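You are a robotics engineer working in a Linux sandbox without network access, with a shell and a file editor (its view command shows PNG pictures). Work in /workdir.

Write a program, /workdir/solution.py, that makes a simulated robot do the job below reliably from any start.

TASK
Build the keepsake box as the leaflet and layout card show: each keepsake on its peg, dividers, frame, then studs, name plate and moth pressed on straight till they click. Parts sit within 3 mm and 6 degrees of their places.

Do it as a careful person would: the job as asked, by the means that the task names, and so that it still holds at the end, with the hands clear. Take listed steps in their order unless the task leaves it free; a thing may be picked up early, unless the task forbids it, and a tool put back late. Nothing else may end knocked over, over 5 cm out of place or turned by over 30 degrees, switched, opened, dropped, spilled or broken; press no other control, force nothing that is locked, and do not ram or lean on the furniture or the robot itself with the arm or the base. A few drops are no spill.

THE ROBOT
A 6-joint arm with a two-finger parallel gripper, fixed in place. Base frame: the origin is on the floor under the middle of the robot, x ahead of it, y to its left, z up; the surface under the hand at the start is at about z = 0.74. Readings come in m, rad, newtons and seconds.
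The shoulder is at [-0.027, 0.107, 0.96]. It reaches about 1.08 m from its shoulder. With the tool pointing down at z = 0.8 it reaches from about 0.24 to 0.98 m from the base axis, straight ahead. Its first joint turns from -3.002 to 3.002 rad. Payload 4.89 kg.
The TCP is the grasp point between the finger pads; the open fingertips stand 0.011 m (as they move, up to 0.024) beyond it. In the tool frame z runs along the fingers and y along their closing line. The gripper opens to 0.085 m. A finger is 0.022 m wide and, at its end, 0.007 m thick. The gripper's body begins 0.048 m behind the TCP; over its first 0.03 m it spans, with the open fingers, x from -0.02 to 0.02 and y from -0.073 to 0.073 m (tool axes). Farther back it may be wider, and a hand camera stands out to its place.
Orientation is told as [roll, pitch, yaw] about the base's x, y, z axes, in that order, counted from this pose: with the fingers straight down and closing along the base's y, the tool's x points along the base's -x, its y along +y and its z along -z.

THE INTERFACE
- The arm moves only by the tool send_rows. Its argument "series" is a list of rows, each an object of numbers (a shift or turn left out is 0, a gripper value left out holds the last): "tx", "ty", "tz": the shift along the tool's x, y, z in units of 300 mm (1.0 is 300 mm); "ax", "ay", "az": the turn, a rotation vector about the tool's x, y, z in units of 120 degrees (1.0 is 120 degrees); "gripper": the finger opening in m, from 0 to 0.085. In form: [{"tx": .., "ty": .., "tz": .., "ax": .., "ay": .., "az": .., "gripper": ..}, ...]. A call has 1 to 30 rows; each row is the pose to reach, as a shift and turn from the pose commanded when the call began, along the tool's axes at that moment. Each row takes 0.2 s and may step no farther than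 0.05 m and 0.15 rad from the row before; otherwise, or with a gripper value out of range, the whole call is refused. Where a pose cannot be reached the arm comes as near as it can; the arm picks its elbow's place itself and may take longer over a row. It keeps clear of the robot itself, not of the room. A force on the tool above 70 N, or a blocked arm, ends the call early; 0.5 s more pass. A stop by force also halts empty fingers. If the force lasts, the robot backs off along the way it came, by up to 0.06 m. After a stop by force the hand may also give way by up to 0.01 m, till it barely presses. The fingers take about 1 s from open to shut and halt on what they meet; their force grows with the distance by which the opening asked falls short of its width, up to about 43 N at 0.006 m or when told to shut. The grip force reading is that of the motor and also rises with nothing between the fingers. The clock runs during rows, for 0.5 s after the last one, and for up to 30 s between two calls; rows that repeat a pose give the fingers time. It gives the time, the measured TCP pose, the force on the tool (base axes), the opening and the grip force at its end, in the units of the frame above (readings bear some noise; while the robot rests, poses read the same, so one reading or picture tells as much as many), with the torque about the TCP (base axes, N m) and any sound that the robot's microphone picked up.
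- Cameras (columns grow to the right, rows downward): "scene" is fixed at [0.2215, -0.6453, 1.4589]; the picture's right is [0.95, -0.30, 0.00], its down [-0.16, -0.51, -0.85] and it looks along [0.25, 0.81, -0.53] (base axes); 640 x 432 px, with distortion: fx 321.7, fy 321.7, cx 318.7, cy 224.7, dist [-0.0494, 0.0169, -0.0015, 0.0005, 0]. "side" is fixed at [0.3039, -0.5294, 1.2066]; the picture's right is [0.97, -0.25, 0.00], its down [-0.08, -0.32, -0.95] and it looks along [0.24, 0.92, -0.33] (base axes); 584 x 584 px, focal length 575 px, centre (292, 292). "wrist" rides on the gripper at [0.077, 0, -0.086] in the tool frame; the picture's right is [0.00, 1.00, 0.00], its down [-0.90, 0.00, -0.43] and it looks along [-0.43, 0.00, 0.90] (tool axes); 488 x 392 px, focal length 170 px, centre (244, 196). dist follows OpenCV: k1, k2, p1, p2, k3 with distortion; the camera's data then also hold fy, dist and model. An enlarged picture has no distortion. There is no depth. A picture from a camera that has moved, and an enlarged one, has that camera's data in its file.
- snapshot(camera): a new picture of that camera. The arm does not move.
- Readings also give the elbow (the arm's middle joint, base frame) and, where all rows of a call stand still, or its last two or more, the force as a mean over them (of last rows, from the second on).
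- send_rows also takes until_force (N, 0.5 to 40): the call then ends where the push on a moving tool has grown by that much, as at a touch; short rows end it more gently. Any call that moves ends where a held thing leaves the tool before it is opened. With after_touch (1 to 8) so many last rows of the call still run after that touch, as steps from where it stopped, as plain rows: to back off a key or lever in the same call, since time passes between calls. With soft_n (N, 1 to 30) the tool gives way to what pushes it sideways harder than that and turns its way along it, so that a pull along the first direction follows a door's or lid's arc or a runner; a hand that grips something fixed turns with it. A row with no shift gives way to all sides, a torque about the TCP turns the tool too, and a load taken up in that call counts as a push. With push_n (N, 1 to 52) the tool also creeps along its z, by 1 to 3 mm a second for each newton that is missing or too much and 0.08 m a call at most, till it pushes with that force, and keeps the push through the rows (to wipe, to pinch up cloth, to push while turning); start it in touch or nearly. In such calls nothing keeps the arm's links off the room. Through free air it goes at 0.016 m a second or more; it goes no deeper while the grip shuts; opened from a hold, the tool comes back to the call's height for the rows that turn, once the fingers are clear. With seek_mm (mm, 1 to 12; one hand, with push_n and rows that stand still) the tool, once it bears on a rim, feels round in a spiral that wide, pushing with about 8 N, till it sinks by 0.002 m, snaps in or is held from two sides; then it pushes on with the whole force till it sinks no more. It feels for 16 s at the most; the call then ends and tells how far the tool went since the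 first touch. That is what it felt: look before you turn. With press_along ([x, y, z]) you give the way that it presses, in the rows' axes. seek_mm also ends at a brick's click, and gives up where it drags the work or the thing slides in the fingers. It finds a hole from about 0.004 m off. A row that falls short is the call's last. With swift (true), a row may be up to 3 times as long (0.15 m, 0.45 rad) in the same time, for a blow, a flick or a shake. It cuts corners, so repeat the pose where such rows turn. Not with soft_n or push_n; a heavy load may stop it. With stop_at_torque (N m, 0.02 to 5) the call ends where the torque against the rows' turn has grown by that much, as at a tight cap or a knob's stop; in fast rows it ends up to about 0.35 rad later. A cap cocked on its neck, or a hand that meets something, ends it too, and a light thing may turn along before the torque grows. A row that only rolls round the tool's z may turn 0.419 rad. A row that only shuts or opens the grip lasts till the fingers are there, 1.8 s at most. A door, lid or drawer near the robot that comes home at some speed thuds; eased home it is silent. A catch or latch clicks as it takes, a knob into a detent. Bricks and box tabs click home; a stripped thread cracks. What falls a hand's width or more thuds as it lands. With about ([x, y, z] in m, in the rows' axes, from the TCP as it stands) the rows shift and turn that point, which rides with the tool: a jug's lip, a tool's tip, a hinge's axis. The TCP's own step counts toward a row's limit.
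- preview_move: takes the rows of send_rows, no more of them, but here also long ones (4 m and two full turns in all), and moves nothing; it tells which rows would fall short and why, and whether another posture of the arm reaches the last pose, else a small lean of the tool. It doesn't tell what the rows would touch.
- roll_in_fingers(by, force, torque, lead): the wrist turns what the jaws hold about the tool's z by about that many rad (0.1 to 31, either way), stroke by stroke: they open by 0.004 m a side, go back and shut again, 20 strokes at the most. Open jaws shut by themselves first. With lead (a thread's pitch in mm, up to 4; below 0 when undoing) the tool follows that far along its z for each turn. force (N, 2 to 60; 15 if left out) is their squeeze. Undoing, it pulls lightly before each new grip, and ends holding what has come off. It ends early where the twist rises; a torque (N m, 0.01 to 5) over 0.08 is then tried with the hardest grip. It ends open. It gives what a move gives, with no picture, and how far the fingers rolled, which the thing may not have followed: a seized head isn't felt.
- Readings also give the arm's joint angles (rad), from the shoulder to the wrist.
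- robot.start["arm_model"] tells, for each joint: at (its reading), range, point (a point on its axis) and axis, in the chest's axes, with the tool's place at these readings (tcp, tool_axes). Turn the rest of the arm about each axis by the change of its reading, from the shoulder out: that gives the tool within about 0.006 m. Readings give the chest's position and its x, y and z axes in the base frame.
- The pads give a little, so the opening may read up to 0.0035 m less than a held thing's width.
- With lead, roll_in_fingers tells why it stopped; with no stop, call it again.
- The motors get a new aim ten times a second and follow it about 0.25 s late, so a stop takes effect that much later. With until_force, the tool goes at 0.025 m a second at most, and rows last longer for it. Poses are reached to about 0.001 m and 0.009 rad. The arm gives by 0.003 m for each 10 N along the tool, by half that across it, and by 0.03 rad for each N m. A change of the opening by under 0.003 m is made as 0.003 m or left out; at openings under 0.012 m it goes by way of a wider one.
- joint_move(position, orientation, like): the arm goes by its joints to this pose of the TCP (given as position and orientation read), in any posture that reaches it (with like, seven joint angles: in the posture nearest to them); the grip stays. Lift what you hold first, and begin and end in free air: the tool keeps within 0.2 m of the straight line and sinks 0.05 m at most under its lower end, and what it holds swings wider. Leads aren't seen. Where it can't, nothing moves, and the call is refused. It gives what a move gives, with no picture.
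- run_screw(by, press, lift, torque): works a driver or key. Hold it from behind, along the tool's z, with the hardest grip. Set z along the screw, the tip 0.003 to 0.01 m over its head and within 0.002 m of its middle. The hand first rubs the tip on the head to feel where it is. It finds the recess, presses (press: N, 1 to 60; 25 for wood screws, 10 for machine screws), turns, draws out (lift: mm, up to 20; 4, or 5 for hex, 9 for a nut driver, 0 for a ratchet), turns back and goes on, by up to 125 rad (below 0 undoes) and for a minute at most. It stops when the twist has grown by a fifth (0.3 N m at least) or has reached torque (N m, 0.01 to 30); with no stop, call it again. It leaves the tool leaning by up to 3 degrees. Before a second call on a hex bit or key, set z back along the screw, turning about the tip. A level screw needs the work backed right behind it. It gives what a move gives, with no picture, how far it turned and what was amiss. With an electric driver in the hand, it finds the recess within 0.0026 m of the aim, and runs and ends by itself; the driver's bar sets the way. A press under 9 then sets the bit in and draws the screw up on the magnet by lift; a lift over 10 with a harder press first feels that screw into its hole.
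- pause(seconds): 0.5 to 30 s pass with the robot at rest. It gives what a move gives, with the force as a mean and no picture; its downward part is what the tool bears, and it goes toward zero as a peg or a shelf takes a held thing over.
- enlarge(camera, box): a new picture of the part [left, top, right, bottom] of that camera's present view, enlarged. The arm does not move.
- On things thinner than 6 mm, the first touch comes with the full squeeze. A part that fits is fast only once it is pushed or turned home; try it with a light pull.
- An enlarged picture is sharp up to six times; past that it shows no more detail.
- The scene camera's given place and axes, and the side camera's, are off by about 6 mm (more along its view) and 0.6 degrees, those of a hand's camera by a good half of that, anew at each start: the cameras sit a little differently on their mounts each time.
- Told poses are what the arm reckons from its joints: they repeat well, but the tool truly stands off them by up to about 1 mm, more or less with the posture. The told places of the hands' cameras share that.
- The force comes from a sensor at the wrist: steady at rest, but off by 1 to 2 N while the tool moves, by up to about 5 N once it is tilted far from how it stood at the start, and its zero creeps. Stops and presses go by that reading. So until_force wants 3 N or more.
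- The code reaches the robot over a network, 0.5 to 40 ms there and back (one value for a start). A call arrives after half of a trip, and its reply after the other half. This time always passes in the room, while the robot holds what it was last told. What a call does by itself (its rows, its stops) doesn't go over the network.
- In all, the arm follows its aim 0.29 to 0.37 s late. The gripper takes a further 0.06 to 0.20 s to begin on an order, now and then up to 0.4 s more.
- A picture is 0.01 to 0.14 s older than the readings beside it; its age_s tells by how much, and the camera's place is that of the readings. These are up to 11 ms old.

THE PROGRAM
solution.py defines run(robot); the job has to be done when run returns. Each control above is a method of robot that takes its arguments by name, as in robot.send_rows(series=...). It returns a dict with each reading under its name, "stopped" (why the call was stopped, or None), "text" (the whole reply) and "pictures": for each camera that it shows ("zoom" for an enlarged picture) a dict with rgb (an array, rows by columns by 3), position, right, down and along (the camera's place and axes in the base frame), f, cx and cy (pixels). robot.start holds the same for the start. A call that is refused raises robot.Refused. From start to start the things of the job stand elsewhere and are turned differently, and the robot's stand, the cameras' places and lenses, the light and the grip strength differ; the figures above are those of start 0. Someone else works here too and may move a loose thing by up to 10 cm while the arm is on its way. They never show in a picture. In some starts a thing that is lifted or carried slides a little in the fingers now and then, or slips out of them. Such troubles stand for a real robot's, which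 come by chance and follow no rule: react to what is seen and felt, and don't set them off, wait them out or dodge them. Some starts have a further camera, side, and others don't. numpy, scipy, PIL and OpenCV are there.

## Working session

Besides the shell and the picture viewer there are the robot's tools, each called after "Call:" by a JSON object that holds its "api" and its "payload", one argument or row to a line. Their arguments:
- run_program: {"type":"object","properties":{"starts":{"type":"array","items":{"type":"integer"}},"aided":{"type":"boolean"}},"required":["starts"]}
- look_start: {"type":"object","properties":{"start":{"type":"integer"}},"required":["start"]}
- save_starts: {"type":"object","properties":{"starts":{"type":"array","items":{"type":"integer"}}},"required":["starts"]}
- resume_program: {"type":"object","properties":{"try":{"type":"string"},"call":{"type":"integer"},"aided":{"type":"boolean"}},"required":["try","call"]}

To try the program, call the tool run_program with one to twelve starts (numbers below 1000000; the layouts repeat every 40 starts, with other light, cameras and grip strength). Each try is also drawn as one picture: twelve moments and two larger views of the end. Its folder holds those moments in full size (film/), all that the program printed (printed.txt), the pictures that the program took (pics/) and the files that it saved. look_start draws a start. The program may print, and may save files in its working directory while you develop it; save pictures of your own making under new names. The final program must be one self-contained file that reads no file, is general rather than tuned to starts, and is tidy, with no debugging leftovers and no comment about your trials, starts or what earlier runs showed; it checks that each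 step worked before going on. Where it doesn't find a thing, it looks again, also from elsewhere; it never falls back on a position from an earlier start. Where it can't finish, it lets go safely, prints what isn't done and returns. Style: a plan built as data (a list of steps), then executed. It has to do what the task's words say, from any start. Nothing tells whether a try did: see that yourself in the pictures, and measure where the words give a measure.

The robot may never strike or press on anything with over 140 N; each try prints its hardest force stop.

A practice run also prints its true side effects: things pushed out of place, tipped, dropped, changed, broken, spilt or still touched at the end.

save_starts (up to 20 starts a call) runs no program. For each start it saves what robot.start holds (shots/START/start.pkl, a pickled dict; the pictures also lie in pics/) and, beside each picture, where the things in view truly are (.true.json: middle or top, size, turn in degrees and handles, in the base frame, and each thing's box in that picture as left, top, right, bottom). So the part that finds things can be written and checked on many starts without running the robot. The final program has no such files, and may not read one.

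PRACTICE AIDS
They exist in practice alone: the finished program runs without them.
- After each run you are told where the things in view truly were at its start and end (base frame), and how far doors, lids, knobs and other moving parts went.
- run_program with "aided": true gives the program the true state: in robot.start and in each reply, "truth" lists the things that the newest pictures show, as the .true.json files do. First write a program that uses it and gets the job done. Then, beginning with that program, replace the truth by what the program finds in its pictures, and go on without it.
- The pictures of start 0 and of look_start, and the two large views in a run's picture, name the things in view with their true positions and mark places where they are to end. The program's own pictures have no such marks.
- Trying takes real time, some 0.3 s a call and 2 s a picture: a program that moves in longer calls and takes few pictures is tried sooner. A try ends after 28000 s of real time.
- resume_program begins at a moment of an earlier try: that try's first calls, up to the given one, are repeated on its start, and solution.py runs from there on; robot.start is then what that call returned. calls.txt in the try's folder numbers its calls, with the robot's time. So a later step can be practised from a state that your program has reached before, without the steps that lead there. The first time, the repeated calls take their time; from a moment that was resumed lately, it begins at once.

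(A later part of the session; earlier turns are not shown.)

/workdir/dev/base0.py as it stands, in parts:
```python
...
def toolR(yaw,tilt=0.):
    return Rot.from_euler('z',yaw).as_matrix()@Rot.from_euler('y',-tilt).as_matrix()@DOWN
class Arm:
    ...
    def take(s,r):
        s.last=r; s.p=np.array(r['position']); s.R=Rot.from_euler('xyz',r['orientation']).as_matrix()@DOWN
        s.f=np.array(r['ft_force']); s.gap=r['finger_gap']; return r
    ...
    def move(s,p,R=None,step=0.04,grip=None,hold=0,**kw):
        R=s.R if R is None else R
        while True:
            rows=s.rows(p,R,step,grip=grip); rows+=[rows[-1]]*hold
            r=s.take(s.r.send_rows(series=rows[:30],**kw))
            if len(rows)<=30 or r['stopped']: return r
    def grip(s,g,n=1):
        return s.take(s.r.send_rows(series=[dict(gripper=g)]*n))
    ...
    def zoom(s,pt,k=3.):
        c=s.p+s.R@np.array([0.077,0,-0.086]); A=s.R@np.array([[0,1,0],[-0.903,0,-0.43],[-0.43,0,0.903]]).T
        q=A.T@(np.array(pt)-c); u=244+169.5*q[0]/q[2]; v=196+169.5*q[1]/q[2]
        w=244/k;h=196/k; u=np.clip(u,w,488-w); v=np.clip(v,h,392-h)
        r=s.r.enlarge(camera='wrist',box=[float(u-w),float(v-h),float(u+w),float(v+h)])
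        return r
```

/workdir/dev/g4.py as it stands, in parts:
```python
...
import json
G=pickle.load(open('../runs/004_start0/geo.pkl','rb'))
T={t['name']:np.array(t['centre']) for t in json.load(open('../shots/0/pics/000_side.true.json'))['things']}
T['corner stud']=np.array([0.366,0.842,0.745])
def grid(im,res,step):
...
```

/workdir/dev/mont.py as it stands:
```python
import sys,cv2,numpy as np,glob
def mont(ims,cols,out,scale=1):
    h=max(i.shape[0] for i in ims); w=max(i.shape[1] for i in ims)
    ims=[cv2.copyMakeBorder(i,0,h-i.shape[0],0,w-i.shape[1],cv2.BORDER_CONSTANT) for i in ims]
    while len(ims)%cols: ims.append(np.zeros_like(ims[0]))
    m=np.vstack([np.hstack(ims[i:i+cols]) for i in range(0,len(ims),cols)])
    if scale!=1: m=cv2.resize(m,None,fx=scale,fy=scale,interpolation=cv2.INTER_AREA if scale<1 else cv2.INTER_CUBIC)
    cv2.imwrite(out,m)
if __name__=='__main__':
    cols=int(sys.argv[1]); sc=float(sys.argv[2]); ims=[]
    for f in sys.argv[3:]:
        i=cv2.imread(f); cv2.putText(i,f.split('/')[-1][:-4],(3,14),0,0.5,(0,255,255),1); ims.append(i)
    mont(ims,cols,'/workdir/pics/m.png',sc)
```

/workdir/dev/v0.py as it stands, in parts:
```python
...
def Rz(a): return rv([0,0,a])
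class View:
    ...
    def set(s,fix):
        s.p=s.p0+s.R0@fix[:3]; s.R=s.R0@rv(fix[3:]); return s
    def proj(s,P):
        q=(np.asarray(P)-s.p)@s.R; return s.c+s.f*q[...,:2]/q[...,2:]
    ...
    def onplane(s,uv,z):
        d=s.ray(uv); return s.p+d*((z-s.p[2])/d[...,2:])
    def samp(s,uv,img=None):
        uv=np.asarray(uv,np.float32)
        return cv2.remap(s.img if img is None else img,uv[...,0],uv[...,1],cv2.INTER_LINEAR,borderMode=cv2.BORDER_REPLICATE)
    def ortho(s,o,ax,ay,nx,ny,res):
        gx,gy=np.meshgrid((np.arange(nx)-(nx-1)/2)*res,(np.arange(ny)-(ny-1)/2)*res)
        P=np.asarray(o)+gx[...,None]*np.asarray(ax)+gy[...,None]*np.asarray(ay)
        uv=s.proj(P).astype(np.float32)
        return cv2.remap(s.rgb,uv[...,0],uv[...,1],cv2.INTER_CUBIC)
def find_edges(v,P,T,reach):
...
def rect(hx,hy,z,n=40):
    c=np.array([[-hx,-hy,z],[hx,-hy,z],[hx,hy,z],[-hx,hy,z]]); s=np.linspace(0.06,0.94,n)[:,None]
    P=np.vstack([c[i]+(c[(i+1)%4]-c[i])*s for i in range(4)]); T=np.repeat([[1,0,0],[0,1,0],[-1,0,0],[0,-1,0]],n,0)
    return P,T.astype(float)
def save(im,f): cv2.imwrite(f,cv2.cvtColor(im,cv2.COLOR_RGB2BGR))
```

View /workdir/pics/m.png

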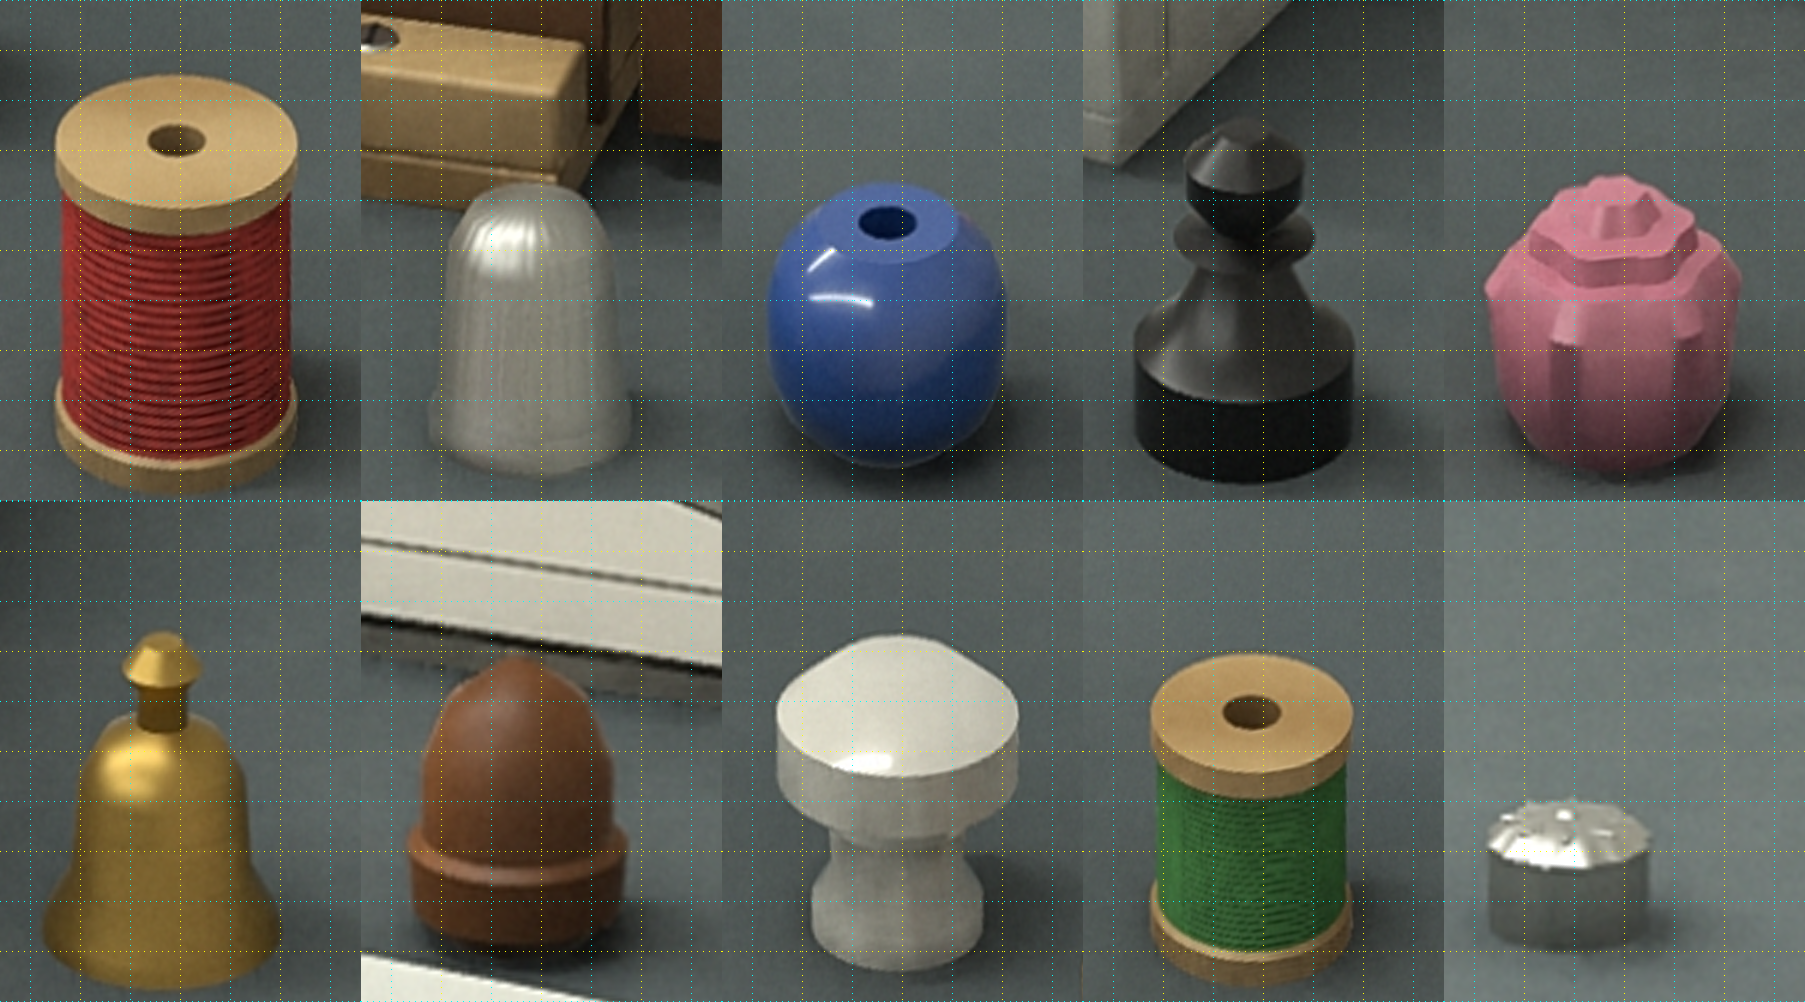

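```bash
cd /workdir/dev; cat >> v0.py <<'E'
PROF={
'reel':[(12,0),(12,28)],
'thimble':[(10,0),(10,3),(9.2,3.6),(8.3,17),(7,20.5),(4,22.5),(0,23)],
'bead':[(7,0),(9.5,2.5),(11.3,6),(12,10),(11.3,14),(9.5,17.5),(7,20)],
'pawn':[(11,0),(11,8),(7,12),(4.8,17),(7,18.5),(3.5,20.5),(6,23.5),(6,26),(2.5,29)],
'flower':[(8,0),(11.3,6),(12,14),(8,18),(8,20),(4,23)],
'bell':[(12,0),(11.5,2),(8.8,7),(8.3,15),(6.5,19.5),(2.5,21.5),(2.5,24.5),(4,26),(2,28)],
'acorn':[(8,0),(10.7,3),(11,8),(9.6,9),(9.5,15),(7,22),(2,26),(0,27)],
'pull':[(8.5,0),(8.5,3),(6.5,8),(7,12),(12,15),(12,21),(8,23.5),(0,25)],
'bobbin':[(10,0),(10,21)],
'stud':[(8,0),(8,8),(4,10),(0,11)]}
def revolve(prof,n=120):
    a=np.arange(n)*2*np.pi/n; p=np.array(prof)*1e-3
    return np.vstack([np.c_[r*np.cos(a),r*np.sin(a),np.full(n,z)] for r,z in p])
def edges_along(v,uv,n,reach):
    t=np.c_[-n[:,1],n[:,0]]
    s=np.arange(-reach-1,reach+1.01,0.5)
    prof=sum(v.samp(uv[:,None]+s[None,:,None]*n[:,None]+k*t[:,None]) for k in(-1,0,1))/3
    g=np.linalg.norm(prof[:,2:]-prof[:,:-2],axis=2); s=s[1:-1]
    i=np.argmax(g[:,1:-1]*np.exp(-0.5*(s[1:-1]/reach)**2),1)+1; r=np.arange(len(i))
    a,b,c=g[r,i-1],g[r,i],g[r,i+1]
    off=s[i]+0.5*np.clip(0.5*(a-c)/np.minimum(a-2*b+c,-1e-6),-1,1)
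    return uv+off[:,None]*n,(b>2)&(b>=a)&(b>=c)
def fit_round(v,name,p):
    S=revolve(PROF[name]); a=np.arange(60)*np.pi/30; N=np.c_[np.cos(a),np.sin(a)]; p=np.array(p,float)
    for reach in (16,8,4):
        Q=S[np.argmax(v.proj(S+p)@N.T,0)]; e,ok=edges_along(v,v.proj(Q+p),N,reach)
        f=lambda x:((v.proj(Q+[x[0],x[1],p[2]])-e)*N).sum(1)[ok]+x[2]*1000
        r=least_squares(f,[p[0],p[1],0],loss='cauchy',f_scale=reach/8,x_scale=1e-3); p[:2]=r.x[:2]
    return p,r.x[2]*1000,np.median(abs(r.fun))
E
cat > g5.py <<'E'
from v0 import *
import json
G=pickle.load(open('../runs/004_start0/geo.pkl','rb'))
T={t['name']:np.array(t['centre']) for t in json.load(open('../shots/0/pics/000_side.true.json'))['things']}
T['corner stud']=np.array([0.366,0.842,0.745])
x=np.load('x1.npy'); R=Rz(x[8]); o=np.array([x[6],x[7],x[9]])
out={}
for g in G[17:26]+[G[27]]:
    v=View(g[1]).set(x[:6]); p=T[g[0][:-4]].copy(); p[2]=0.74; n=g[0].split()[-2]
    q,b,r=fit_round(v,n,p); print(n,((q-p)*1000).round(2),round(b,2),round(r,2)); out[n]=q.round(5).tolist()
print(out)
V=[View(g[1]).set(x[:6]) for g in G[:17]]
PROF['peg']=[(2.5,0),(2.5,8),(1.5,9)]
for px,py in [(0,0),(-.064,-.0505),(0,-.0505),(-.064,0),(.064,0),(0.064,-.0505)]:
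    S=revolve(PROF['peg']); a=np.arange(24)*np.pi/12; N=np.c_[np.cos(a),np.sin(a)]; p=R@[px,py,-0.031]+o
    VV=[v for v in V if (abs(v.proj(p)-[244,196])<[220,170]).all()]
    for reach in (3,2):
        E=[]
        for v in VV:
            Q=S[np.argmax(v.proj(S+p)@N.T,0)]; E.append((v,Q)+edges_along(v,v.proj(Q+p),N,reach))
        f=lambda x:np.concatenate([((v.proj(Q*[1,1,1+x[2]*100]+[x[0],x[1],p[2]])-e)*N).sum(1)[ok] for v,Q,e,ok in E])
        r=least_squares(f,[p[0],p[1],0],loss='cauchy',f_scale=0.3,x_scale=1e-3); p[:2]=r.x[:2]
    print((R.T@(p-o)*1000).round(2),9*(1+r.x[2]*100))
E
python3 g5.py
```

```text
reel [0.29 0.31 0.  ] 0.07 0.08
thimble [-0.15 -0.09  0.  ] -0.36 0.1
bead [-0.34  0.41  0.  ] 2.08 0.07
pawn [0.24 0.54 0.  ] 0.13 0.07
flower [-0.04  0.26  0.  ] 0.04 1.51
bell [-0.01  0.04  0.  ] -0.09 0.09
acorn [0.44 0.27 0.  ] 0.62 0.09
pull [0.54 0.53 0.  ] 0.14 0.07
bobbin [-0.15  0.47  0.  ] 0.19 0.09
stud [-0.81  0.92  0.  ] -0.46 1.03
{'reel': [0.78629, 0.10631, 0.74], 'thimble': [0.76285, 0.27991, 0.74], 'bead': [0.61666, 0.18941, 0.74], 'pawn': [0.56024, 0.28554, 0.74], 'flower': [0.70096, 0.26826, 0.74], 'bell': [0.65599, 0.34804, 0.74], 'acorn': [0.69644, 0.59627, 0.74], 'pull': [0.79654, 0.17153, 0.74], 'bobbin': [0.69385, 0.12647, 0.74], 'stud': [0.36519, 0.84292, 0.74]}
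[  0.12   0.07 -31.  ] 7.429472662932476
[-63.9  -50.92 -31.  ] 7.06898179137794
[  0.08 -51.   -31.  ] 7.036337710510477
[-6.383e+01  4.000e-02 -3.100e+01] 7.99257643285412
[ 6.408e+01  5.000e-02 -3.100e+01] 7.69657305893933
[ 64.16 -50.94 -31.  ] 7.586350053532957
```

```bash
cd /workdir; cat >> dev/base0.py <<'E'
    def goto(s,p,R=None,**kw):
        R=s.R if R is None else R
        s.move(p,R,**kw); s.move(p,R,hold=1)
    def shot(s,tag,pt,k):
        r=s.zoom(pt,k); s.log.append((tag,dict(r['pictures']['zoom']),{k:v for k,v in s.last.items() if k not in('pictures','truth')}))
        pickle.dump(s.log,open('geo.pkl','wb'))
    def brief(s,tag=''):
        r=s.last
        print(tag,'t',r['time_s'],'p',r['position'],'o',r['orientation'],'F',r['ft_force'],'T',r['ft_torque'],'gap',r['finger_gap'],r['grasp_force'],r['stopped'],[l for l in r['text'].split('\n') if l.split(':')[0] not in ('time_s','position','orientation','ft_force','ft_torque','finger_gap','grasp_force','joint angles','elbow','chest position','chest axes',"joints allow a turn about the tool's z of")])
y=np.radians(45); Z=np.array([0,0,1.]); O=np.array([0.54754,0.47776,0.7773]); BR=Rot.from_euler('z',-0.7835).as_matrix()
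def B(x,yy,z): return O+BR@np.array([x,yy,z])*1e-3
E
cat dev/base0.py - > solution.py <<'E'
P={'reel': [0.78629, 0.10631, 0.74], 'thimble': [0.76285, 0.27991, 0.74], 'bead': [0.61666, 0.18941, 0.74], 'pawn': [0.56024, 0.28554, 0.74], 'flower': [0.70096, 0.26826, 0.74], 'bell': [0.65599, 0.34804, 0.74], 'acorn': [0.69644, 0.59627, 0.74], 'pull': [0.79654, 0.17153, 0.74], 'bobbin': [0.69385, 0.12647, 0.74]}
def run(robot):
    a=Arm(robot); R=toolR(y)
    a.move([0.6,0.1+0.13,0.9],R)
    for g in (0.085,0.04,0.024,0.0):
        a.goto([0.69,0.2,0.775],toolR(-0.3),grip=g); a.brief('above')
        a.move([0.69,0.2,0.745],step=0.004,until_force=4); a.brief('touch')
        a.take(robot.pause(seconds=0.5)); a.brief('pause')
        a.move([0.69,0.2,0.775])
    a.move(a.p+0.08*Z)
    for i,(n,p) in enumerate(P.items()):
        p=np.array(p); R=toolR(y)
        a.move([p[0],p[1],0.85],R,grip=0.04); a.goto(p+0.0255*Z,R); a.brief(n+' at')
        a.grip(0.0); a.brief('grip')
        a.shot(n+' table',a.p-0.012*Z,5)
        a.move(p+0.1*Z,R)
        t=B((i%3-1)*64,(1-i//3)*51,-31)
        a.move(t+0.1*Z,R); a.goto(t+(0.0255+0.014)*Z,R); a.brief('over')
        a.shot(n+' box',a.p-0.012*Z,5)
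        a.move(t+0.02*Z,R,step=0.003,until_force=5); a.brief('down')
        a.take(robot.pause(seconds=0.5)); a.brief('pause')
        a.grip(a.gap+0.008); a.brief('open')
        a.move(t+0.1*Z,R)
    a.move(B(0,50,110),R,grip=0.085); a.shot('end',B(0,0,-20),1.5)
    print('.'*300)
E
```

```text
(no output)
```

Call:
{"api": "run_program", "payload": {
  "starts": [0]
}}

```text
start 0: the program ran to its end; ended at 185 s after 150 calls; force stops 0; side effects: none; picture: runs/005_start0/film.png
truly, at the start (base frame, m): long divider middle [0.805, 0.364, 0.76], turned -45.0 degrees; short divider middle [0.781, 0.34, 0.76], turned -45.0 degrees; long divider middle [0.855, 0.414, 0.76], turned -45.0 degrees; short divider middle [0.83, 0.389, 0.76], turned -45.0 degrees; red thread reel middle [0.786, 0.106, 0.754], turned -2.0 degrees; silver thimble middle [0.763, 0.28, 0.752], turned -10.0 degrees; blue melon bead middle [0.617, 0.189, 0.75], turned 100.0 degrees; chess pawn middle [0.56, 0.285, 0.755], turned -172.0 degrees; clay flower middle [0.701, 0.268, 0.751], turned -169.0 degrees; brass bell middle [0.656, 0.348, 0.754], turned -34.0 degrees; wooden acorn middle [0.696, 0.596, 0.754], turned -41.0 degrees; china drawer pull middle [0.796, 0.171, 0.752], turned -158.0 degrees; green thread bobbin middle [0.694, 0.126, 0.75], turned -178.0 degrees; face frame middle [0.27, 0.699, 0.746], turned 54.0 degrees; corner stud middle [0.366, 0.842, 0.745], turned 40.0 degrees; corner stud middle [0.741, 0.538, 0.745], turned 121.0 degrees
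truly, at the end (base frame, m): long divider middle [0.805, 0.364, 0.76], turned -45.0 degrees; short divider middle [0.781, 0.34, 0.76], turned -45.0 degrees; long divider middle [0.855, 0.414, 0.76], turned -45.0 degrees; short divider middle [0.83, 0.389, 0.76], turned -45.0 degrees; red thread reel middle [0.538, 0.559, 0.76], turned -3.0 degrees; silver thimble middle [0.583, 0.514, 0.758], turned -10.0 degrees; blue melon bead middle [0.629, 0.468, 0.756], turned 100.0 degrees; chess pawn middle [0.608, 0.356, 0.749], turned -88.0 degrees; clay flower middle [0.548, 0.477, 0.757], turned -171.0 degrees; brass bell middle [0.593, 0.432, 0.76], turned -33.0 degrees; wooden acorn middle [0.466, 0.486, 0.759], turned -41.0 degrees; china drawer pull middle [0.511, 0.441, 0.758], turned -158.0 degrees; green thread bobbin middle [0.557, 0.396, 0.756], turned -177.0 degrees; face frame middle [0.27, 0.699, 0.746], turned 54.0 degrees; corner stud middle [0.366, 0.842, 0.745], turned 40.0 degrees; corner stud middle [0.636, 0.637, 0.745], turned -133.0 degrees
[0.7965, 0.1718, 0.7653] o [0.0, 0.0, 0.787] F [-0.1, -0.5, 0.4] T [0.06, -0.02, 0.03] gap 0.0237 42.7 None ['mean force: [0.1, -0.59, 0.23]']
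over t 160.2 p [0.512, 0.4415, 0.7861] o [0.0, 0.0, 0.778] F [-0.1, -0.8, 0.0] T [0.1, -0.01, 0.02] gap 0.0237 43.0 None []
down t 162.3 p [0.5115, 0.4417, 0.7714] o [-0.007, -0.004, 0.787] F [0.0, -0.6, 0.1] T [0.09, -0.04, 0.01] gap 0.0237 42.8 stopped in row 7: the force on the tool changed by as much as was asked; the commanded pose now lies on the row's line, as far along as the tool got ["stopped in row 7: the force on the tool changed by as much as was asked; the commanded pose now lies on the row's line, as far along as the tool got"]
pause t 163.3 p [0.5115, 0.4417, 0.7714] o [-0.007, -0.004, 0.787] F [-0.5, -0.5, -0.1] T [0.08, -0.08, 0.01] gap 0.0237 42.4 None ['mean force: [-0.29, -0.43, -0.04]']
open t 164.5 p [0.5115, 0.4417, 0.7714] o [-0.007, -0.004, 0.787] F [-0.5, -0.4, -0.3] T [0.05, -0.08, 0.0] gap 0.0317 0.1 None ['mean force: [-0.44, -0.47, -0.21]']
bobbin at t 170.7 p [0.6935, 0.1267, 0.7655] o [0.002, 0.002, 0.778] F [-0.3, -0.3, -0.1] T [0.04, -0.05, 0.01] gap 0.0395 0.1 None []
grip t 172.2 p [0.6935, 0.1267, 0.7656] o [0.002, 0.002, 0.778] F [0.1, -0.4, 0.1] T [0.07, 0.02, 0.01] gap 0.02 42.3 None ['mean force: [0.08, -0.24, -0.02]']
over t 177.8 p [0.5574, 0.3963, 0.7854] o [-0.002, 0.003, 0.787] F [-0.2, -0.6, -0.8] T [0.06, -0.03, 0.02] gap 0.02 42.5 None []
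down t 179.9 p [0.5565, 0.3966, 0.7713] o [0.002, -0.005, 0.787] F [0.3, -0.5, 0.1] T [0.05, 0.03, 0.0] gap 0.02 42.7 stopped in row 7: the force on the tool changed by as much as was asked; the commanded pose now lies on the row's line, as far along as the tool got ["stopped in row 7: the force on the tool changed by as much as was asked; the commanded pose now lies on the row's line, as far along as the tool got"]
pause t 180.9 p [0.5565, 0.3965, 0.7713] o [0.002, -0.004, 0.787] F [0.2, -0.4, 0.2] T [0.03, 0.03, 0.01] gap 0.02 42.8 None ['mean force: [0.11, -0.43, 0.16]']
open t 182.1 p [0.5565, 0.3965, 0.7713] o [0.002, -0.003, 0.778] F [-0.4, -0.3, -0.2] T [0.01, -0.05, 0.01] gap 0.0289 0.0 None ['mean force: [-0.15, -0.47, -0.04]']
............................................................................................................................................................................................................................................................................................................
```

```bash
cd /workdir; python3 - <<'E'
import re
L=open('runs/005_start0/printed.txt').read().split('\n')
for l in L[:12]+[l for l in L[12:] if l.startswith(('grip','down'))]+L[12+18:12+24]:
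    l=re.sub(r" o \[.*?\]| T \[.*?\]|the force on the tool changed.*|\['mean.*|None",'',l); print(l[:230])
import pickle,cv2,sys
sys.path.insert(0,'dev')
from mont import mont
G=pickle.load(open('runs/005_start0/geo.pkl','rb'))
def I(g):
    i=cv2.cvtColor(g[1]['rgb'],cv2.COLOR_RGB2BGR); cv2.putText(i,g[0],(3,14),0,0.5,(0,255,255),1); return i
mont([I(g) for g in G],5,'pics/m.png',0.75)
E
```

```text
above t 5.9 p [0.6904, 0.1999, 0.7753] F [-0.4, -0.4, 0.0] gap 0.0853 0.2  []
touch t 8.2 p [0.6904, 0.2003, 0.7503] F [0.3, 0.0, 1.2] gap 0.0853 0.7 stopped in row 8: 
pause t 9.2 p [0.6903, 0.2002, 0.7504] F [-0.1, -0.1, 0.8] gap 0.0853 0.4  
above t 12.8 p [0.6896, 0.1996, 0.7754] F [0.2, -0.5, -0.1] gap 0.0403 0.1  []
touch t 14.5 p [0.6905, 0.1994, 0.7621] F [0.4, -0.4, 1.4] gap 0.0403 0.3 stopped in row 6: 
pause t 15.5 p [0.6904, 0.1994, 0.7622] F [-0.1, -0.5, 0.7] gap 0.0403 0.5  
above t 19.2 p [0.6901, 0.2003, 0.7749] F [0.0, -0.3, 0.0] gap 0.0244 0.0  []
touch t 20.8 p [0.6901, 0.2, 0.7635] F [-0.2, -0.2, 0.1] gap 0.0244 0.0 stopped in row 6: 
pause t 21.8 p [0.6901, 0.2001, 0.7635] F [-0.2, -0.2, 0.1] gap 0.0244 0.1  
above t 24.7 p [0.6899, 0.2002, 0.7751] F [0.2, -0.7, -0.3] gap 0.0 31.4  []
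touch t 26.3 p [0.69, 0.1999, 0.7636] F [-0.4, -0.3, 0.8] gap 0.0 31.7 stopped in row 5: 
pause t 27.3 p [0.69, 0.1999, 0.7636] F [-0.2, -0.6, 0.3] gap 0.0 31.5  
grip t 35.5 p [0.7866, 0.1063, 0.766] F [-0.2, 0.0, 0.9] gap 0.0239 42.9  
down t 44.2 p [0.538, 0.5597, 0.772] F [0.1, 0.1, 1.0] gap 0.0239 43.0 stopped in row 7: 
grip t 54.1 p [0.7629, 0.28, 0.7656] F [0.1, -1.2, -0.3] gap 0.0179 42.6  
down t 61.9 p [0.5835, 0.5143, 0.7718] F [0.5, 0.0, 0.7] gap 0.0179 43.0 stopped in row 7: 
grip t 71.5 p [0.6171, 0.1899, 0.7656] F [-0.5, 0.1, 0.3] gap 0.0237 43.0  
down t 79.2 p [0.6287, 0.4686, 0.7716] F [0.3, -0.4, 0.2] gap 0.0237 42.7 stopped in row 7: 
grip t 88.2 p [0.5621, 0.2845, 0.7712] F [-0.2, -4.5, 17.4] gap 0.0195 43.1  
down t 95.2 p [0.5023, 0.5226, 0.7784] F [0.0, -0.5, 1.3] gap 0.0 30.6 stopped in row 6: 
grip t 104.8 p [0.7004, 0.2681, 0.7654] F [-0.2, 0.2, 0.1] gap 0.0237 42.8  
down t 111.8 p [0.5473, 0.4774, 0.7792] F [-0.3, -0.1, -0.3] gap 0.0237 42.3 stopped in row 5: 
grip t 120.9 p [0.6563, 0.3485, 0.7681] F [-1.1, -0.7, 6.0] gap 0.0177 42.9  
down t 127.4 p [0.5929, 0.4329, 0.7741] F [-0.1, 0.1, 0.7] gap 0.0177 42.8 stopped in row 7: 
grip t 136.5 p [0.6966, 0.5969, 0.7649] F [-0.4, -0.8, 0.5] gap 0.0216 42.7  
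down t 144.0 p [0.4664, 0.4867, 0.7712] F [-0.4, -0.1, 0.3] gap 0.0216 42.7 stopped in row 7: 
grip t 154.2 p [0.7965, 0.1718, 0.7653] F [-0.1, -0.5, 0.4] gap 0.0237 42.7  
down t 162.3 p [0.5115, 0.4417, 0.7714] F [0.0, -0.6, 0.1] gap 0.0237 42.8 stopped in row 7: 
grip t 172.2 p [0.6935, 0.1267, 0.7656] F [0.1, -0.4, 0.1] gap 0.02 42.3  
down t 179.9 p [0.5565, 0.3966, 0.7713] F [0.3, -0.5, 0.1] gap 0.02 42.7 stopped in row 7: 
pawn at t 86.6 p [0.5597, 0.286, 0.7653] F [-2.2, 0.0, 5.2] gap 0.0416 1.4  []
grip t 88.2 p [0.5621, 0.2845, 0.7712] F [-0.2, -4.5, 17.4] gap 0.0195 43.1  
over t 93.6 p [0.502, 0.5222, 0.7856] F [-0.4, -0.6, 0.0] gap 0.0 30.3  []
down t 95.2 p [0.5023, 0.5226, 0.7784] F [0.0, -0.5, 1.3] gap 0.0 30.6 stopped in row 6: 
pause t 96.2 p [0.5022, 0.5226, 0.7784] F [-0.3, -0.4, 0.6] gap 0.0 30.5  
open t 97.3 p [0.5023, 0.5224, 0.7786] F [0.3, -0.8, 0.3] gap 0.0081 0.0  
```

View /workdir/pics/m.png

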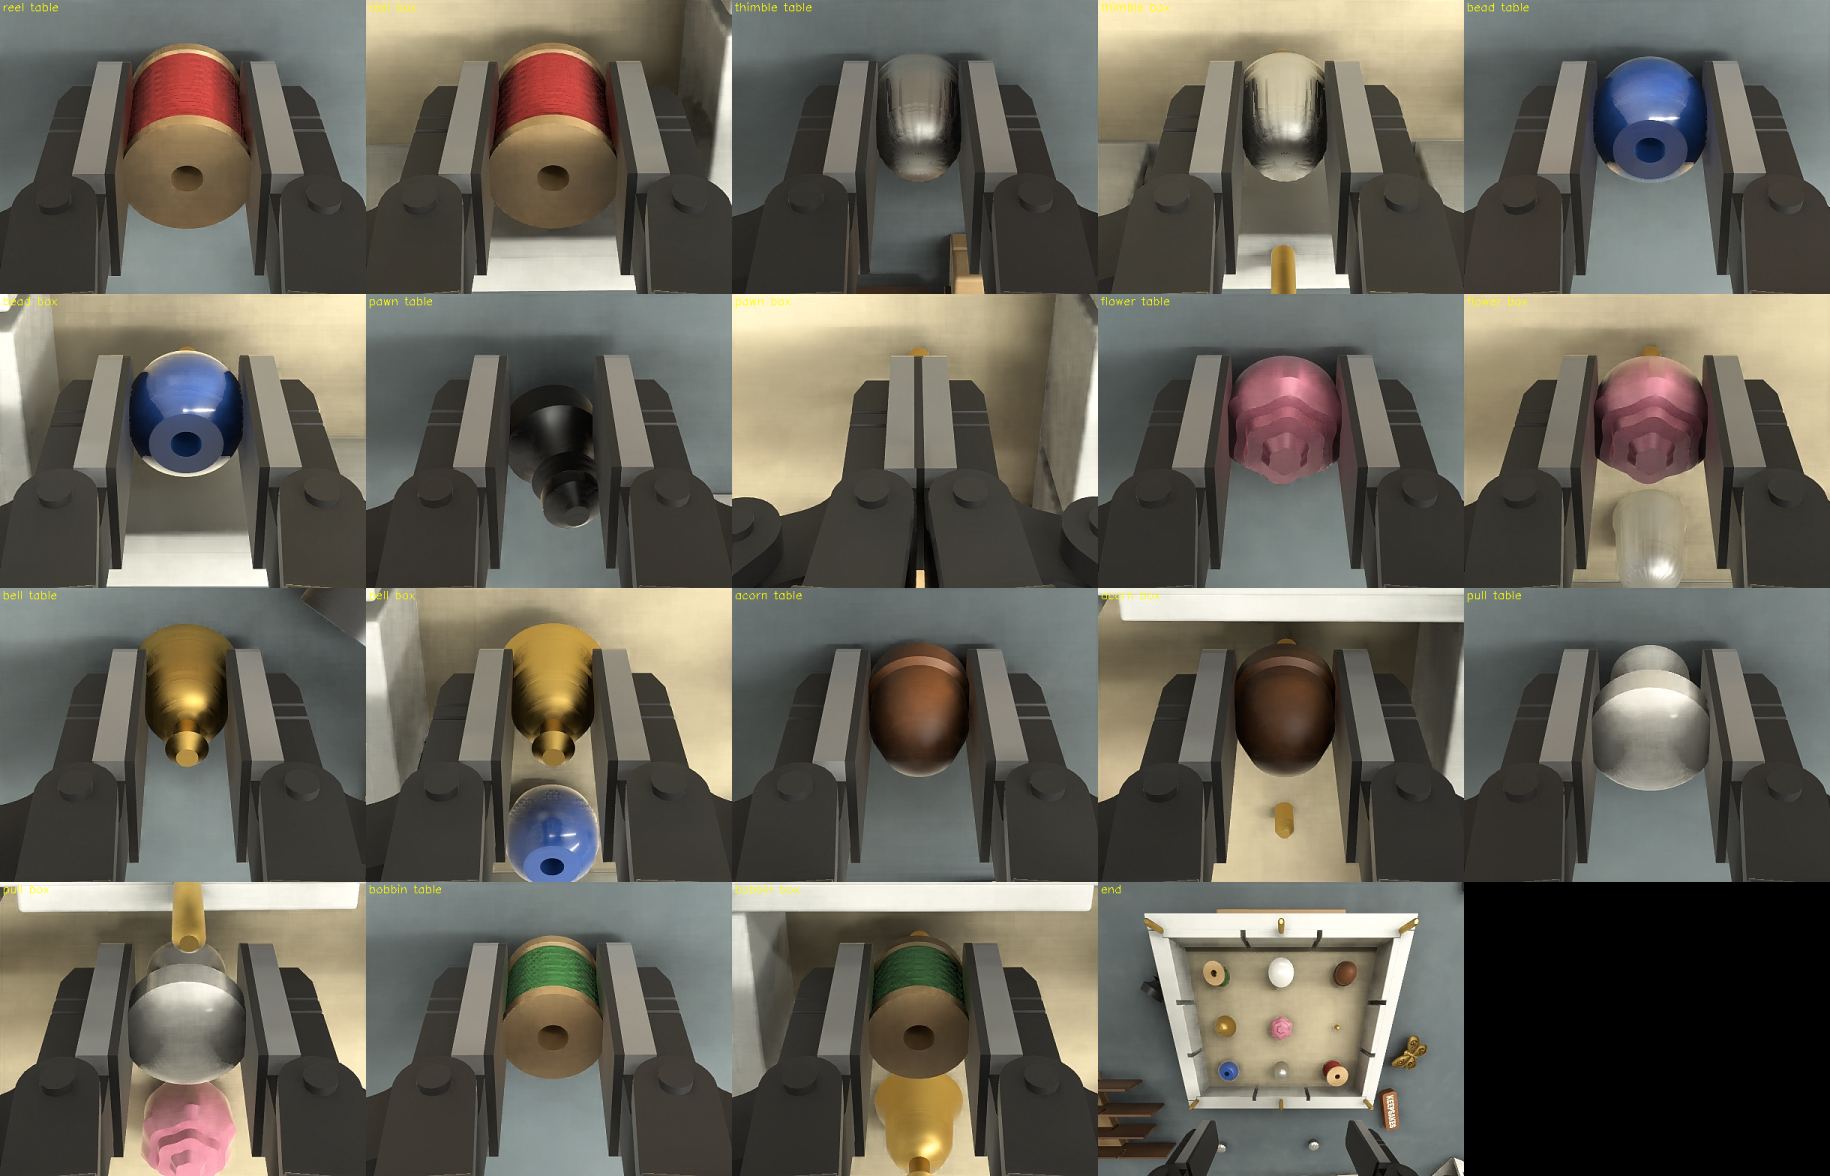

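```bash
cd /workdir; ls runs/005_start0/film; grep -n "" runs/005_start0/calls.txt | sed -n '62,75p' | tr '\n' ';'; python3 -c "
import cv2,glob,sys
sys.path.insert(0,'dev')
from mont import mont
F=sorted(glob.glob('runs/005_start0/film/*'))
print(cv2.imread(F[0]).shape)
mont([cv2.imread(f)[170:290,270:430] for f in F[3:9]],3,'pics/m.png',3.5)"
```

```text
00_0s.png
01_18s.png
02_29s.png
03_47s.png
04_64s.png
05_76s.png
06_92s.png
07_105s.png
08_126s.png
09_147s.png
10_164s.png
11_185s.png
62:62 80.2 s pause;63:63 81.3 s send_rows;64:64 82.4 s send_rows;65:65 84.1 s send_rows;66:66 85.5 s send_rows;67:67 86.6 s send_rows;68:68 88.2 s send_rows;69:69 88.2 s enlarge;70:70 89.2 s send_rows;71:71 91.3 s send_rows;72:72 92.5 s send_rows;73:73 93.6 s send_rows;74:74 93.6 s enlarge;75:75 95.2 s send_rows;(400, 640, 3)
```

View /workdir/pics/m.png

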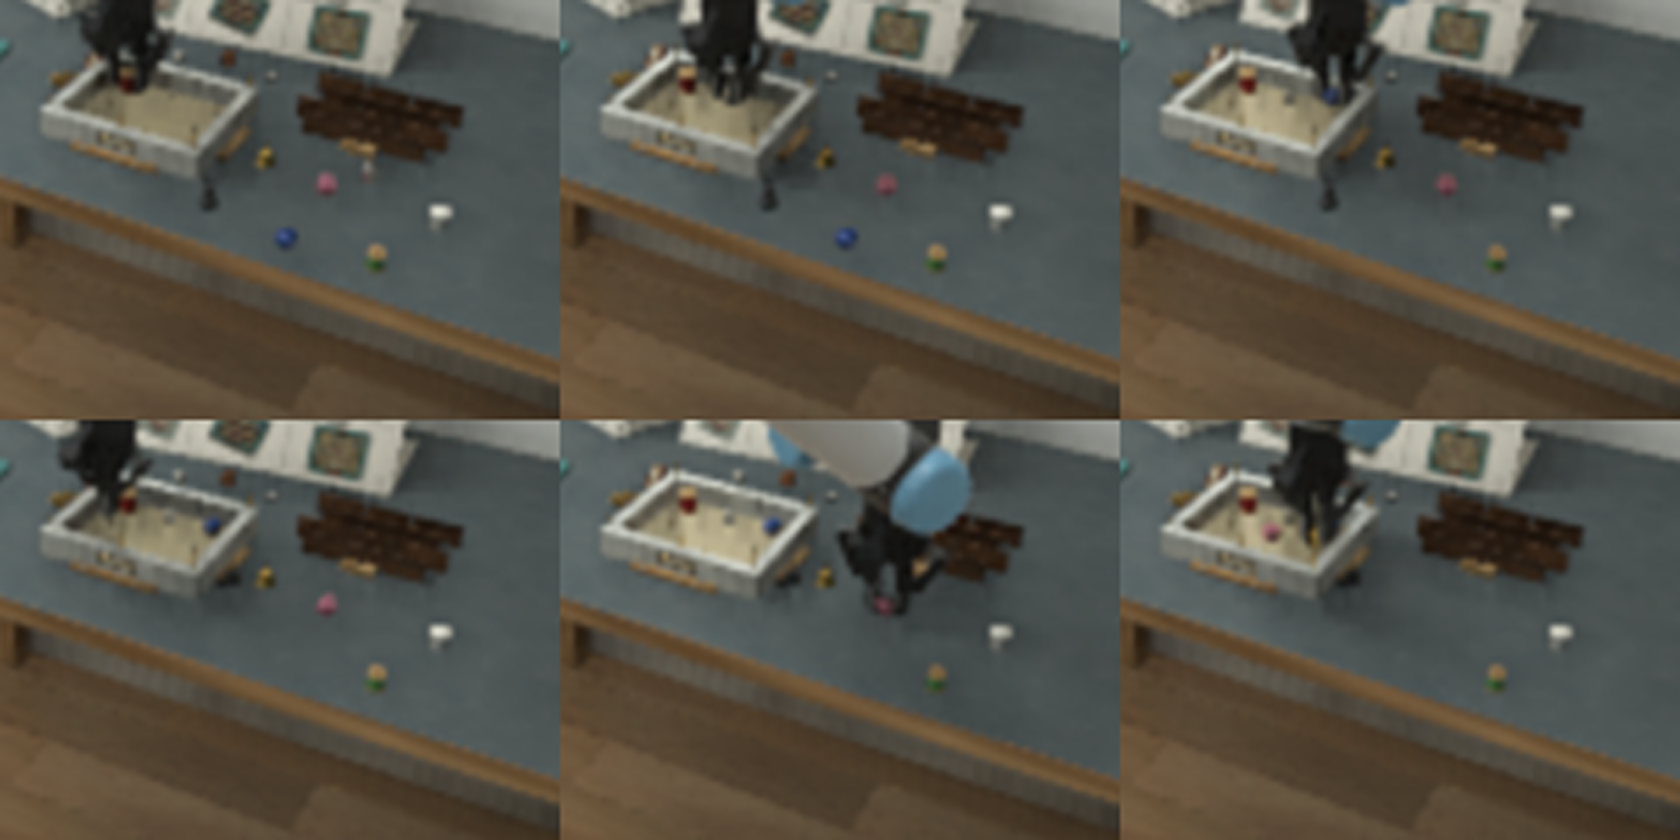

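```bash
cd /workdir; cat dev/base0.py - > solution.py <<'E'
def run(robot):
    a=Arm(robot); a.brief()
    a.shot('hover',[0.56,0.2855,0.75],3)
    print([t for t in robot.snapshot(camera='wrist')['truth'] if 'pawn' in t['name']])
E
```

```text
(no output)
```

Call:
{"api": "resume_program", "payload": {
  "try": "runs/005_start0",
  "call": 65,
  "aided": true
}}

```text
start 0: the program ran to its end; ended at 84 s after 2 calls; force stops 0; side effects: none; picture: runs/006_start0/film.png
truly, at the start (base frame, m): long divider middle [0.805, 0.364, 0.76], turned -45.0 degrees; short divider middle [0.781, 0.34, 0.76], turned -45.0 degrees; long divider middle [0.855, 0.414, 0.76], turned -45.0 degrees; short divider middle [0.83, 0.389, 0.76], turned -45.0 degrees; red thread reel middle [0.786, 0.106, 0.754], turned -2.0 degrees; silver thimble middle [0.763, 0.28, 0.752], turned -10.0 degrees; blue melon bead middle [0.617, 0.189, 0.75], turned 100.0 degrees; chess pawn middle [0.56, 0.285, 0.755], turned -172.0 degrees; clay flower middle [0.701, 0.268, 0.751], turned -169.0 degrees; brass bell middle [0.656, 0.348, 0.754], turned -34.0 degrees; wooden acorn middle [0.696, 0.596, 0.754], turned -41.0 degrees; china drawer pull middle [0.796, 0.171, 0.752], turned -158.0 degrees; green thread bobbin middle [0.694, 0.126, 0.75], turned -178.0 degrees; face frame middle [0.27, 0.699, 0.746], turned 54.0 degrees; corner stud middle [0.366, 0.842, 0.745], turned 40.0 degrees; corner stud middle [0.741, 0.538, 0.745], turned 121.0 degrees
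truly, at the end (base frame, m): long divider middle [0.805, 0.364, 0.76], turned -45.0 degrees; short divider middle [0.781, 0.34, 0.76], turned -45.0 degrees; long divider middle [0.855, 0.414, 0.76], turned -45.0 degrees; short divider middle [0.83, 0.389, 0.76], turned -45.0 degrees; red thread reel middle [0.538, 0.559, 0.76], turned -3.0 degrees; silver thimble middle [0.584, 0.514, 0.758], turned -10.0 degrees; blue melon bead middle [0.629, 0.468, 0.756], turned 100.0 degrees; chess pawn middle [0.56, 0.285, 0.755], turned -172.0 degrees; clay flower middle [0.701, 0.268, 0.751], turned -169.0 degrees; brass bell middle [0.656, 0.348, 0.754], turned -34.0 degrees; wooden acorn middle [0.696, 0.596, 0.754], turned -41.0 degrees; china drawer pull middle [0.796, 0.171, 0.752], turned -158.0 degrees; green thread bobbin middle [0.694, 0.126, 0.75], turned -178.0 degrees; face frame middle [0.27, 0.699, 0.746], turned 54.0 degrees; corner stud middle [0.366, 0.842, 0.745], turned 40.0 degrees; corner stud middle [0.741, 0.538, 0.745], turned 121.0 degrees
 t 84.1 p [0.5598, 0.2856, 0.8511] o [0.003, 0.0, 0.784] F [-0.3, -0.2, 0.0] T [0.01, -0.03, 0.0] gap 0.0403 0.2 None []
[{'name': 'chess pawn', 'centre': [0.56, 0.285, 0.755], 'size': [0.022, 0.022, 0.029], 'yaw': -172.0, 'tilt': 0, 'foot_top_z': [0.74, 0.769]}]
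```

```bash
cd /workdir; cat dev/base0.py - > solution.py <<'E'
def run(robot):
    a=Arm(robot); R=toolR(y); p=np.array([0.56024, 0.28554, 0.74])
    def pw(): print([(t['centre'],t['tilt']) for t in robot.snapshot(camera='wrist')['truth'] if 'pawn' in t['name']])
    a.brief(); pw()
    a.move(p+0.0255*Z,R); a.brief(); pw()
    a.shot('at',p,3)
    a.move(p+0.0255*Z,R,hold=1); a.brief(); pw()
    a.shot('at',p,3)
E
```

```text
(no output)
```

Call:
{"api": "resume_program", "payload": {
  "try": "runs/005_start0",
  "call": 65,
  "aided": true
}}

```text
start 0: the program ran to its end; ended at 87 s after 7 calls; force stops 0; side effects: sb pawn is still touched; picture: runs/007_start0/film.png
truly, at the start (base frame, m): long divider middle [0.805, 0.364, 0.76], turned -45.0 degrees; short divider middle [0.781, 0.34, 0.76], turned -45.0 degrees; long divider middle [0.855, 0.414, 0.76], turned -45.0 degrees; short divider middle [0.83, 0.389, 0.76], turned -45.0 degrees; red thread reel middle [0.786, 0.106, 0.754], turned -2.0 degrees; silver thimble middle [0.763, 0.28, 0.752], turned -10.0 degrees; blue melon bead middle [0.617, 0.189, 0.75], turned 100.0 degrees; chess pawn middle [0.56, 0.285, 0.755], turned -172.0 degrees; clay flower middle [0.701, 0.268, 0.751], turned -169.0 degrees; brass bell middle [0.656, 0.348, 0.754], turned -34.0 degrees; wooden acorn middle [0.696, 0.596, 0.754], turned -41.0 degrees; china drawer pull middle [0.796, 0.171, 0.752], turned -158.0 degrees; green thread bobbin middle [0.694, 0.126, 0.75], turned -178.0 degrees; face frame middle [0.27, 0.699, 0.746], turned 54.0 degrees; corner stud middle [0.366, 0.842, 0.745], turned 40.0 degrees; corner stud middle [0.741, 0.538, 0.745], turned 121.0 degrees
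truly, at the end (base frame, m): long divider middle [0.805, 0.364, 0.76], turned -45.0 degrees; short divider middle [0.781, 0.34, 0.76], turned -45.0 degrees; long divider middle [0.855, 0.414, 0.76], turned -45.0 degrees; short divider middle [0.83, 0.389, 0.76], turned -45.0 degrees; red thread reel middle [0.538, 0.559, 0.76], turned -3.0 degrees; silver thimble middle [0.584, 0.514, 0.758], turned -10.0 degrees; blue melon bead middle [0.629, 0.468, 0.756], turned 100.0 degrees; chess pawn middle [0.554, 0.296, 0.755], turned -176.0 degrees; clay flower middle [0.701, 0.268, 0.751], turned -169.0 degrees; brass bell middle [0.656, 0.348, 0.754], turned -34.0 degrees; wooden acorn middle [0.696, 0.596, 0.754], turned -41.0 degrees; china drawer pull middle [0.796, 0.171, 0.752], turned -158.0 degrees; green thread bobbin middle [0.694, 0.126, 0.75], turned -178.0 degrees; face frame middle [0.27, 0.699, 0.746], turned 54.0 degrees; corner stud middle [0.366, 0.842, 0.745], turned 40.0 degrees; corner stud middle [0.741, 0.538, 0.745], turned 121.0 degrees
 t 84.1 p [0.5598, 0.2856, 0.8511] o [0.003, 0.0, 0.784] F [-0.3, -0.2, 0.0] T [0.01, -0.03, 0.0] gap 0.0403 0.2 None []
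[([0.56, 0.285, 0.755], 0)]
 t 85.4 p [0.5596, 0.2864, 0.7694] o [0.008, 0.0, 0.785] F [-1.4, 2.6, 9.8] T [0.28, 0.08, 0.0] gap 0.0408 2.7 None []
[([0.554, 0.296, 0.755], 0)]
 t 86.5 p [0.5599, 0.2863, 0.7691] o [0.005, -0.001, 0.787] F [-5.5, 2.1, 19.7] T [0.48, 0.35, 0.07] gap 0.0416 5.1 None []
[([0.554, 0.296, 0.755], 0)]
```

```bash
cd /workdir/dev
cat > g6.py <<'E'
from v0 import *
G=pickle.load(open('../runs/004_start0/geo.pkl','rb'))
x=np.load('x1.npy')
def grid(im,res,step):
    im=im.copy(); h,w=im.shape[:2]
    for k in range(-60,61):
        u=int(round((w-1)/2+k*step/res)); v=int(round((h-1)/2+k*step/res))
        c=(255,255,0) if k%2==0 else (0,255,255)
        if 0<=u<w: im[::6,u]=c
        if 0<=v<h: im[v,::6]=c
    return im
v=View(G[26][1]).set(x[:6])
q=np.array([0.27,0.699,np.radians(54),0.091,0.071,0.752])
for reach in (8,4,2):
    def m(q):
        P1,T1=rect(.111,.091,0);P2,T2=rect(q[3],q[4],0);R=Rz(q[2]); return np.vstack([P1,P2])@R.T+[q[0],q[1],q[5]],np.vstack([T1,T2])@R.T
    e=find_edges(v,*m(q),reach); r=least_squares(lambda q:((v.proj(m(q)[0])-e[0])*e[1]).sum(1)[e[2]],q,loss='cauchy',f_scale=reach/8,x_scale=1e-3); q=r.x
print('frame',q.round(5),np.median(abs(r.fun)))
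R=Rz(q[2]); f=grid(v.ortho([q[0],q[1],q[5]],R[:,0],-R[:,1],801,701,0.0003),0.0003,0.01)
v=View(G[28][1]).set(x[:6]); c=v.onplane([326,250],0.750); d=v.onplane([302,236],0.75)-v.onplane([362,266],0.75); a=np.arctan2(d[1],d[0])-np.pi/2; R=Rz(a); print('moth',c,a)
m_=grid(v.ortho(c,R[:,0],-R[:,1],701,451,0.0001),0.0001,0.005)
v=View(G[29][1]).set(x[:6]); c=v.onplane([297,228],0.750); d=v.onplane([326,350],0.75)-v.onplane([272,122],0.75); a=np.arctan2(d[1],d[0]); R=Rz(a); print('plate',c,a)
p_=grid(v.ortho(c,R[:,0],-R[:,1],701,250,0.0001),0.0001,0.005)
save(np.hstack([f,np.vstack([m_,p_])]),'../pics/m.png')
V=[View(G[i][1]).set(x[:6]) for i in (30,32)]
for c,L in [((0.781,0.34),.0795),((0.805,0.364),.0995),((0.83,0.389),.0795),((0.855,0.414),.0995)]:
    q=np.array([*c,-np.pi/4])
    for reach in (2.5,1.5):
        def m(q):
            P,T=rect(L,.0015,0,20);R=Rz(q[2]); return P@R.T+[q[0],q[1],0.776],T@R.T
        E=[find_edges(v,*m(q),reach) for v in V]; r=least_squares(lambda q:np.concatenate([((v.proj(m(q)[0])-e[0])*e[1]).sum(1)[e[2]] for v,e in zip(V,E)]),q,loss='cauchy',f_scale=reach/8,x_scale=1e-3); q=r.x
    print(q.round(5),np.median(abs(r.fun)))
E
python3 g6.py
```

```text
frame [0.26929 0.69923 0.94137 0.08989 0.06973 0.7509 ] 0.07660983169185215
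moth [0.4587788  0.61085749 0.75      ] -2.7831700780088298
plate [0.51545466 0.66117901 0.75      ] 1.0800096051025774
[ 0.78051  0.34022 -0.78188] 0.08809176278885286
[ 0.80513  0.36507 -0.78116] 0.24096037652473662
[ 0.8297   0.38988 -0.78033] 0.052693599518011926
[ 0.85422  0.41476 -0.78152] 0.07110490061660024
```

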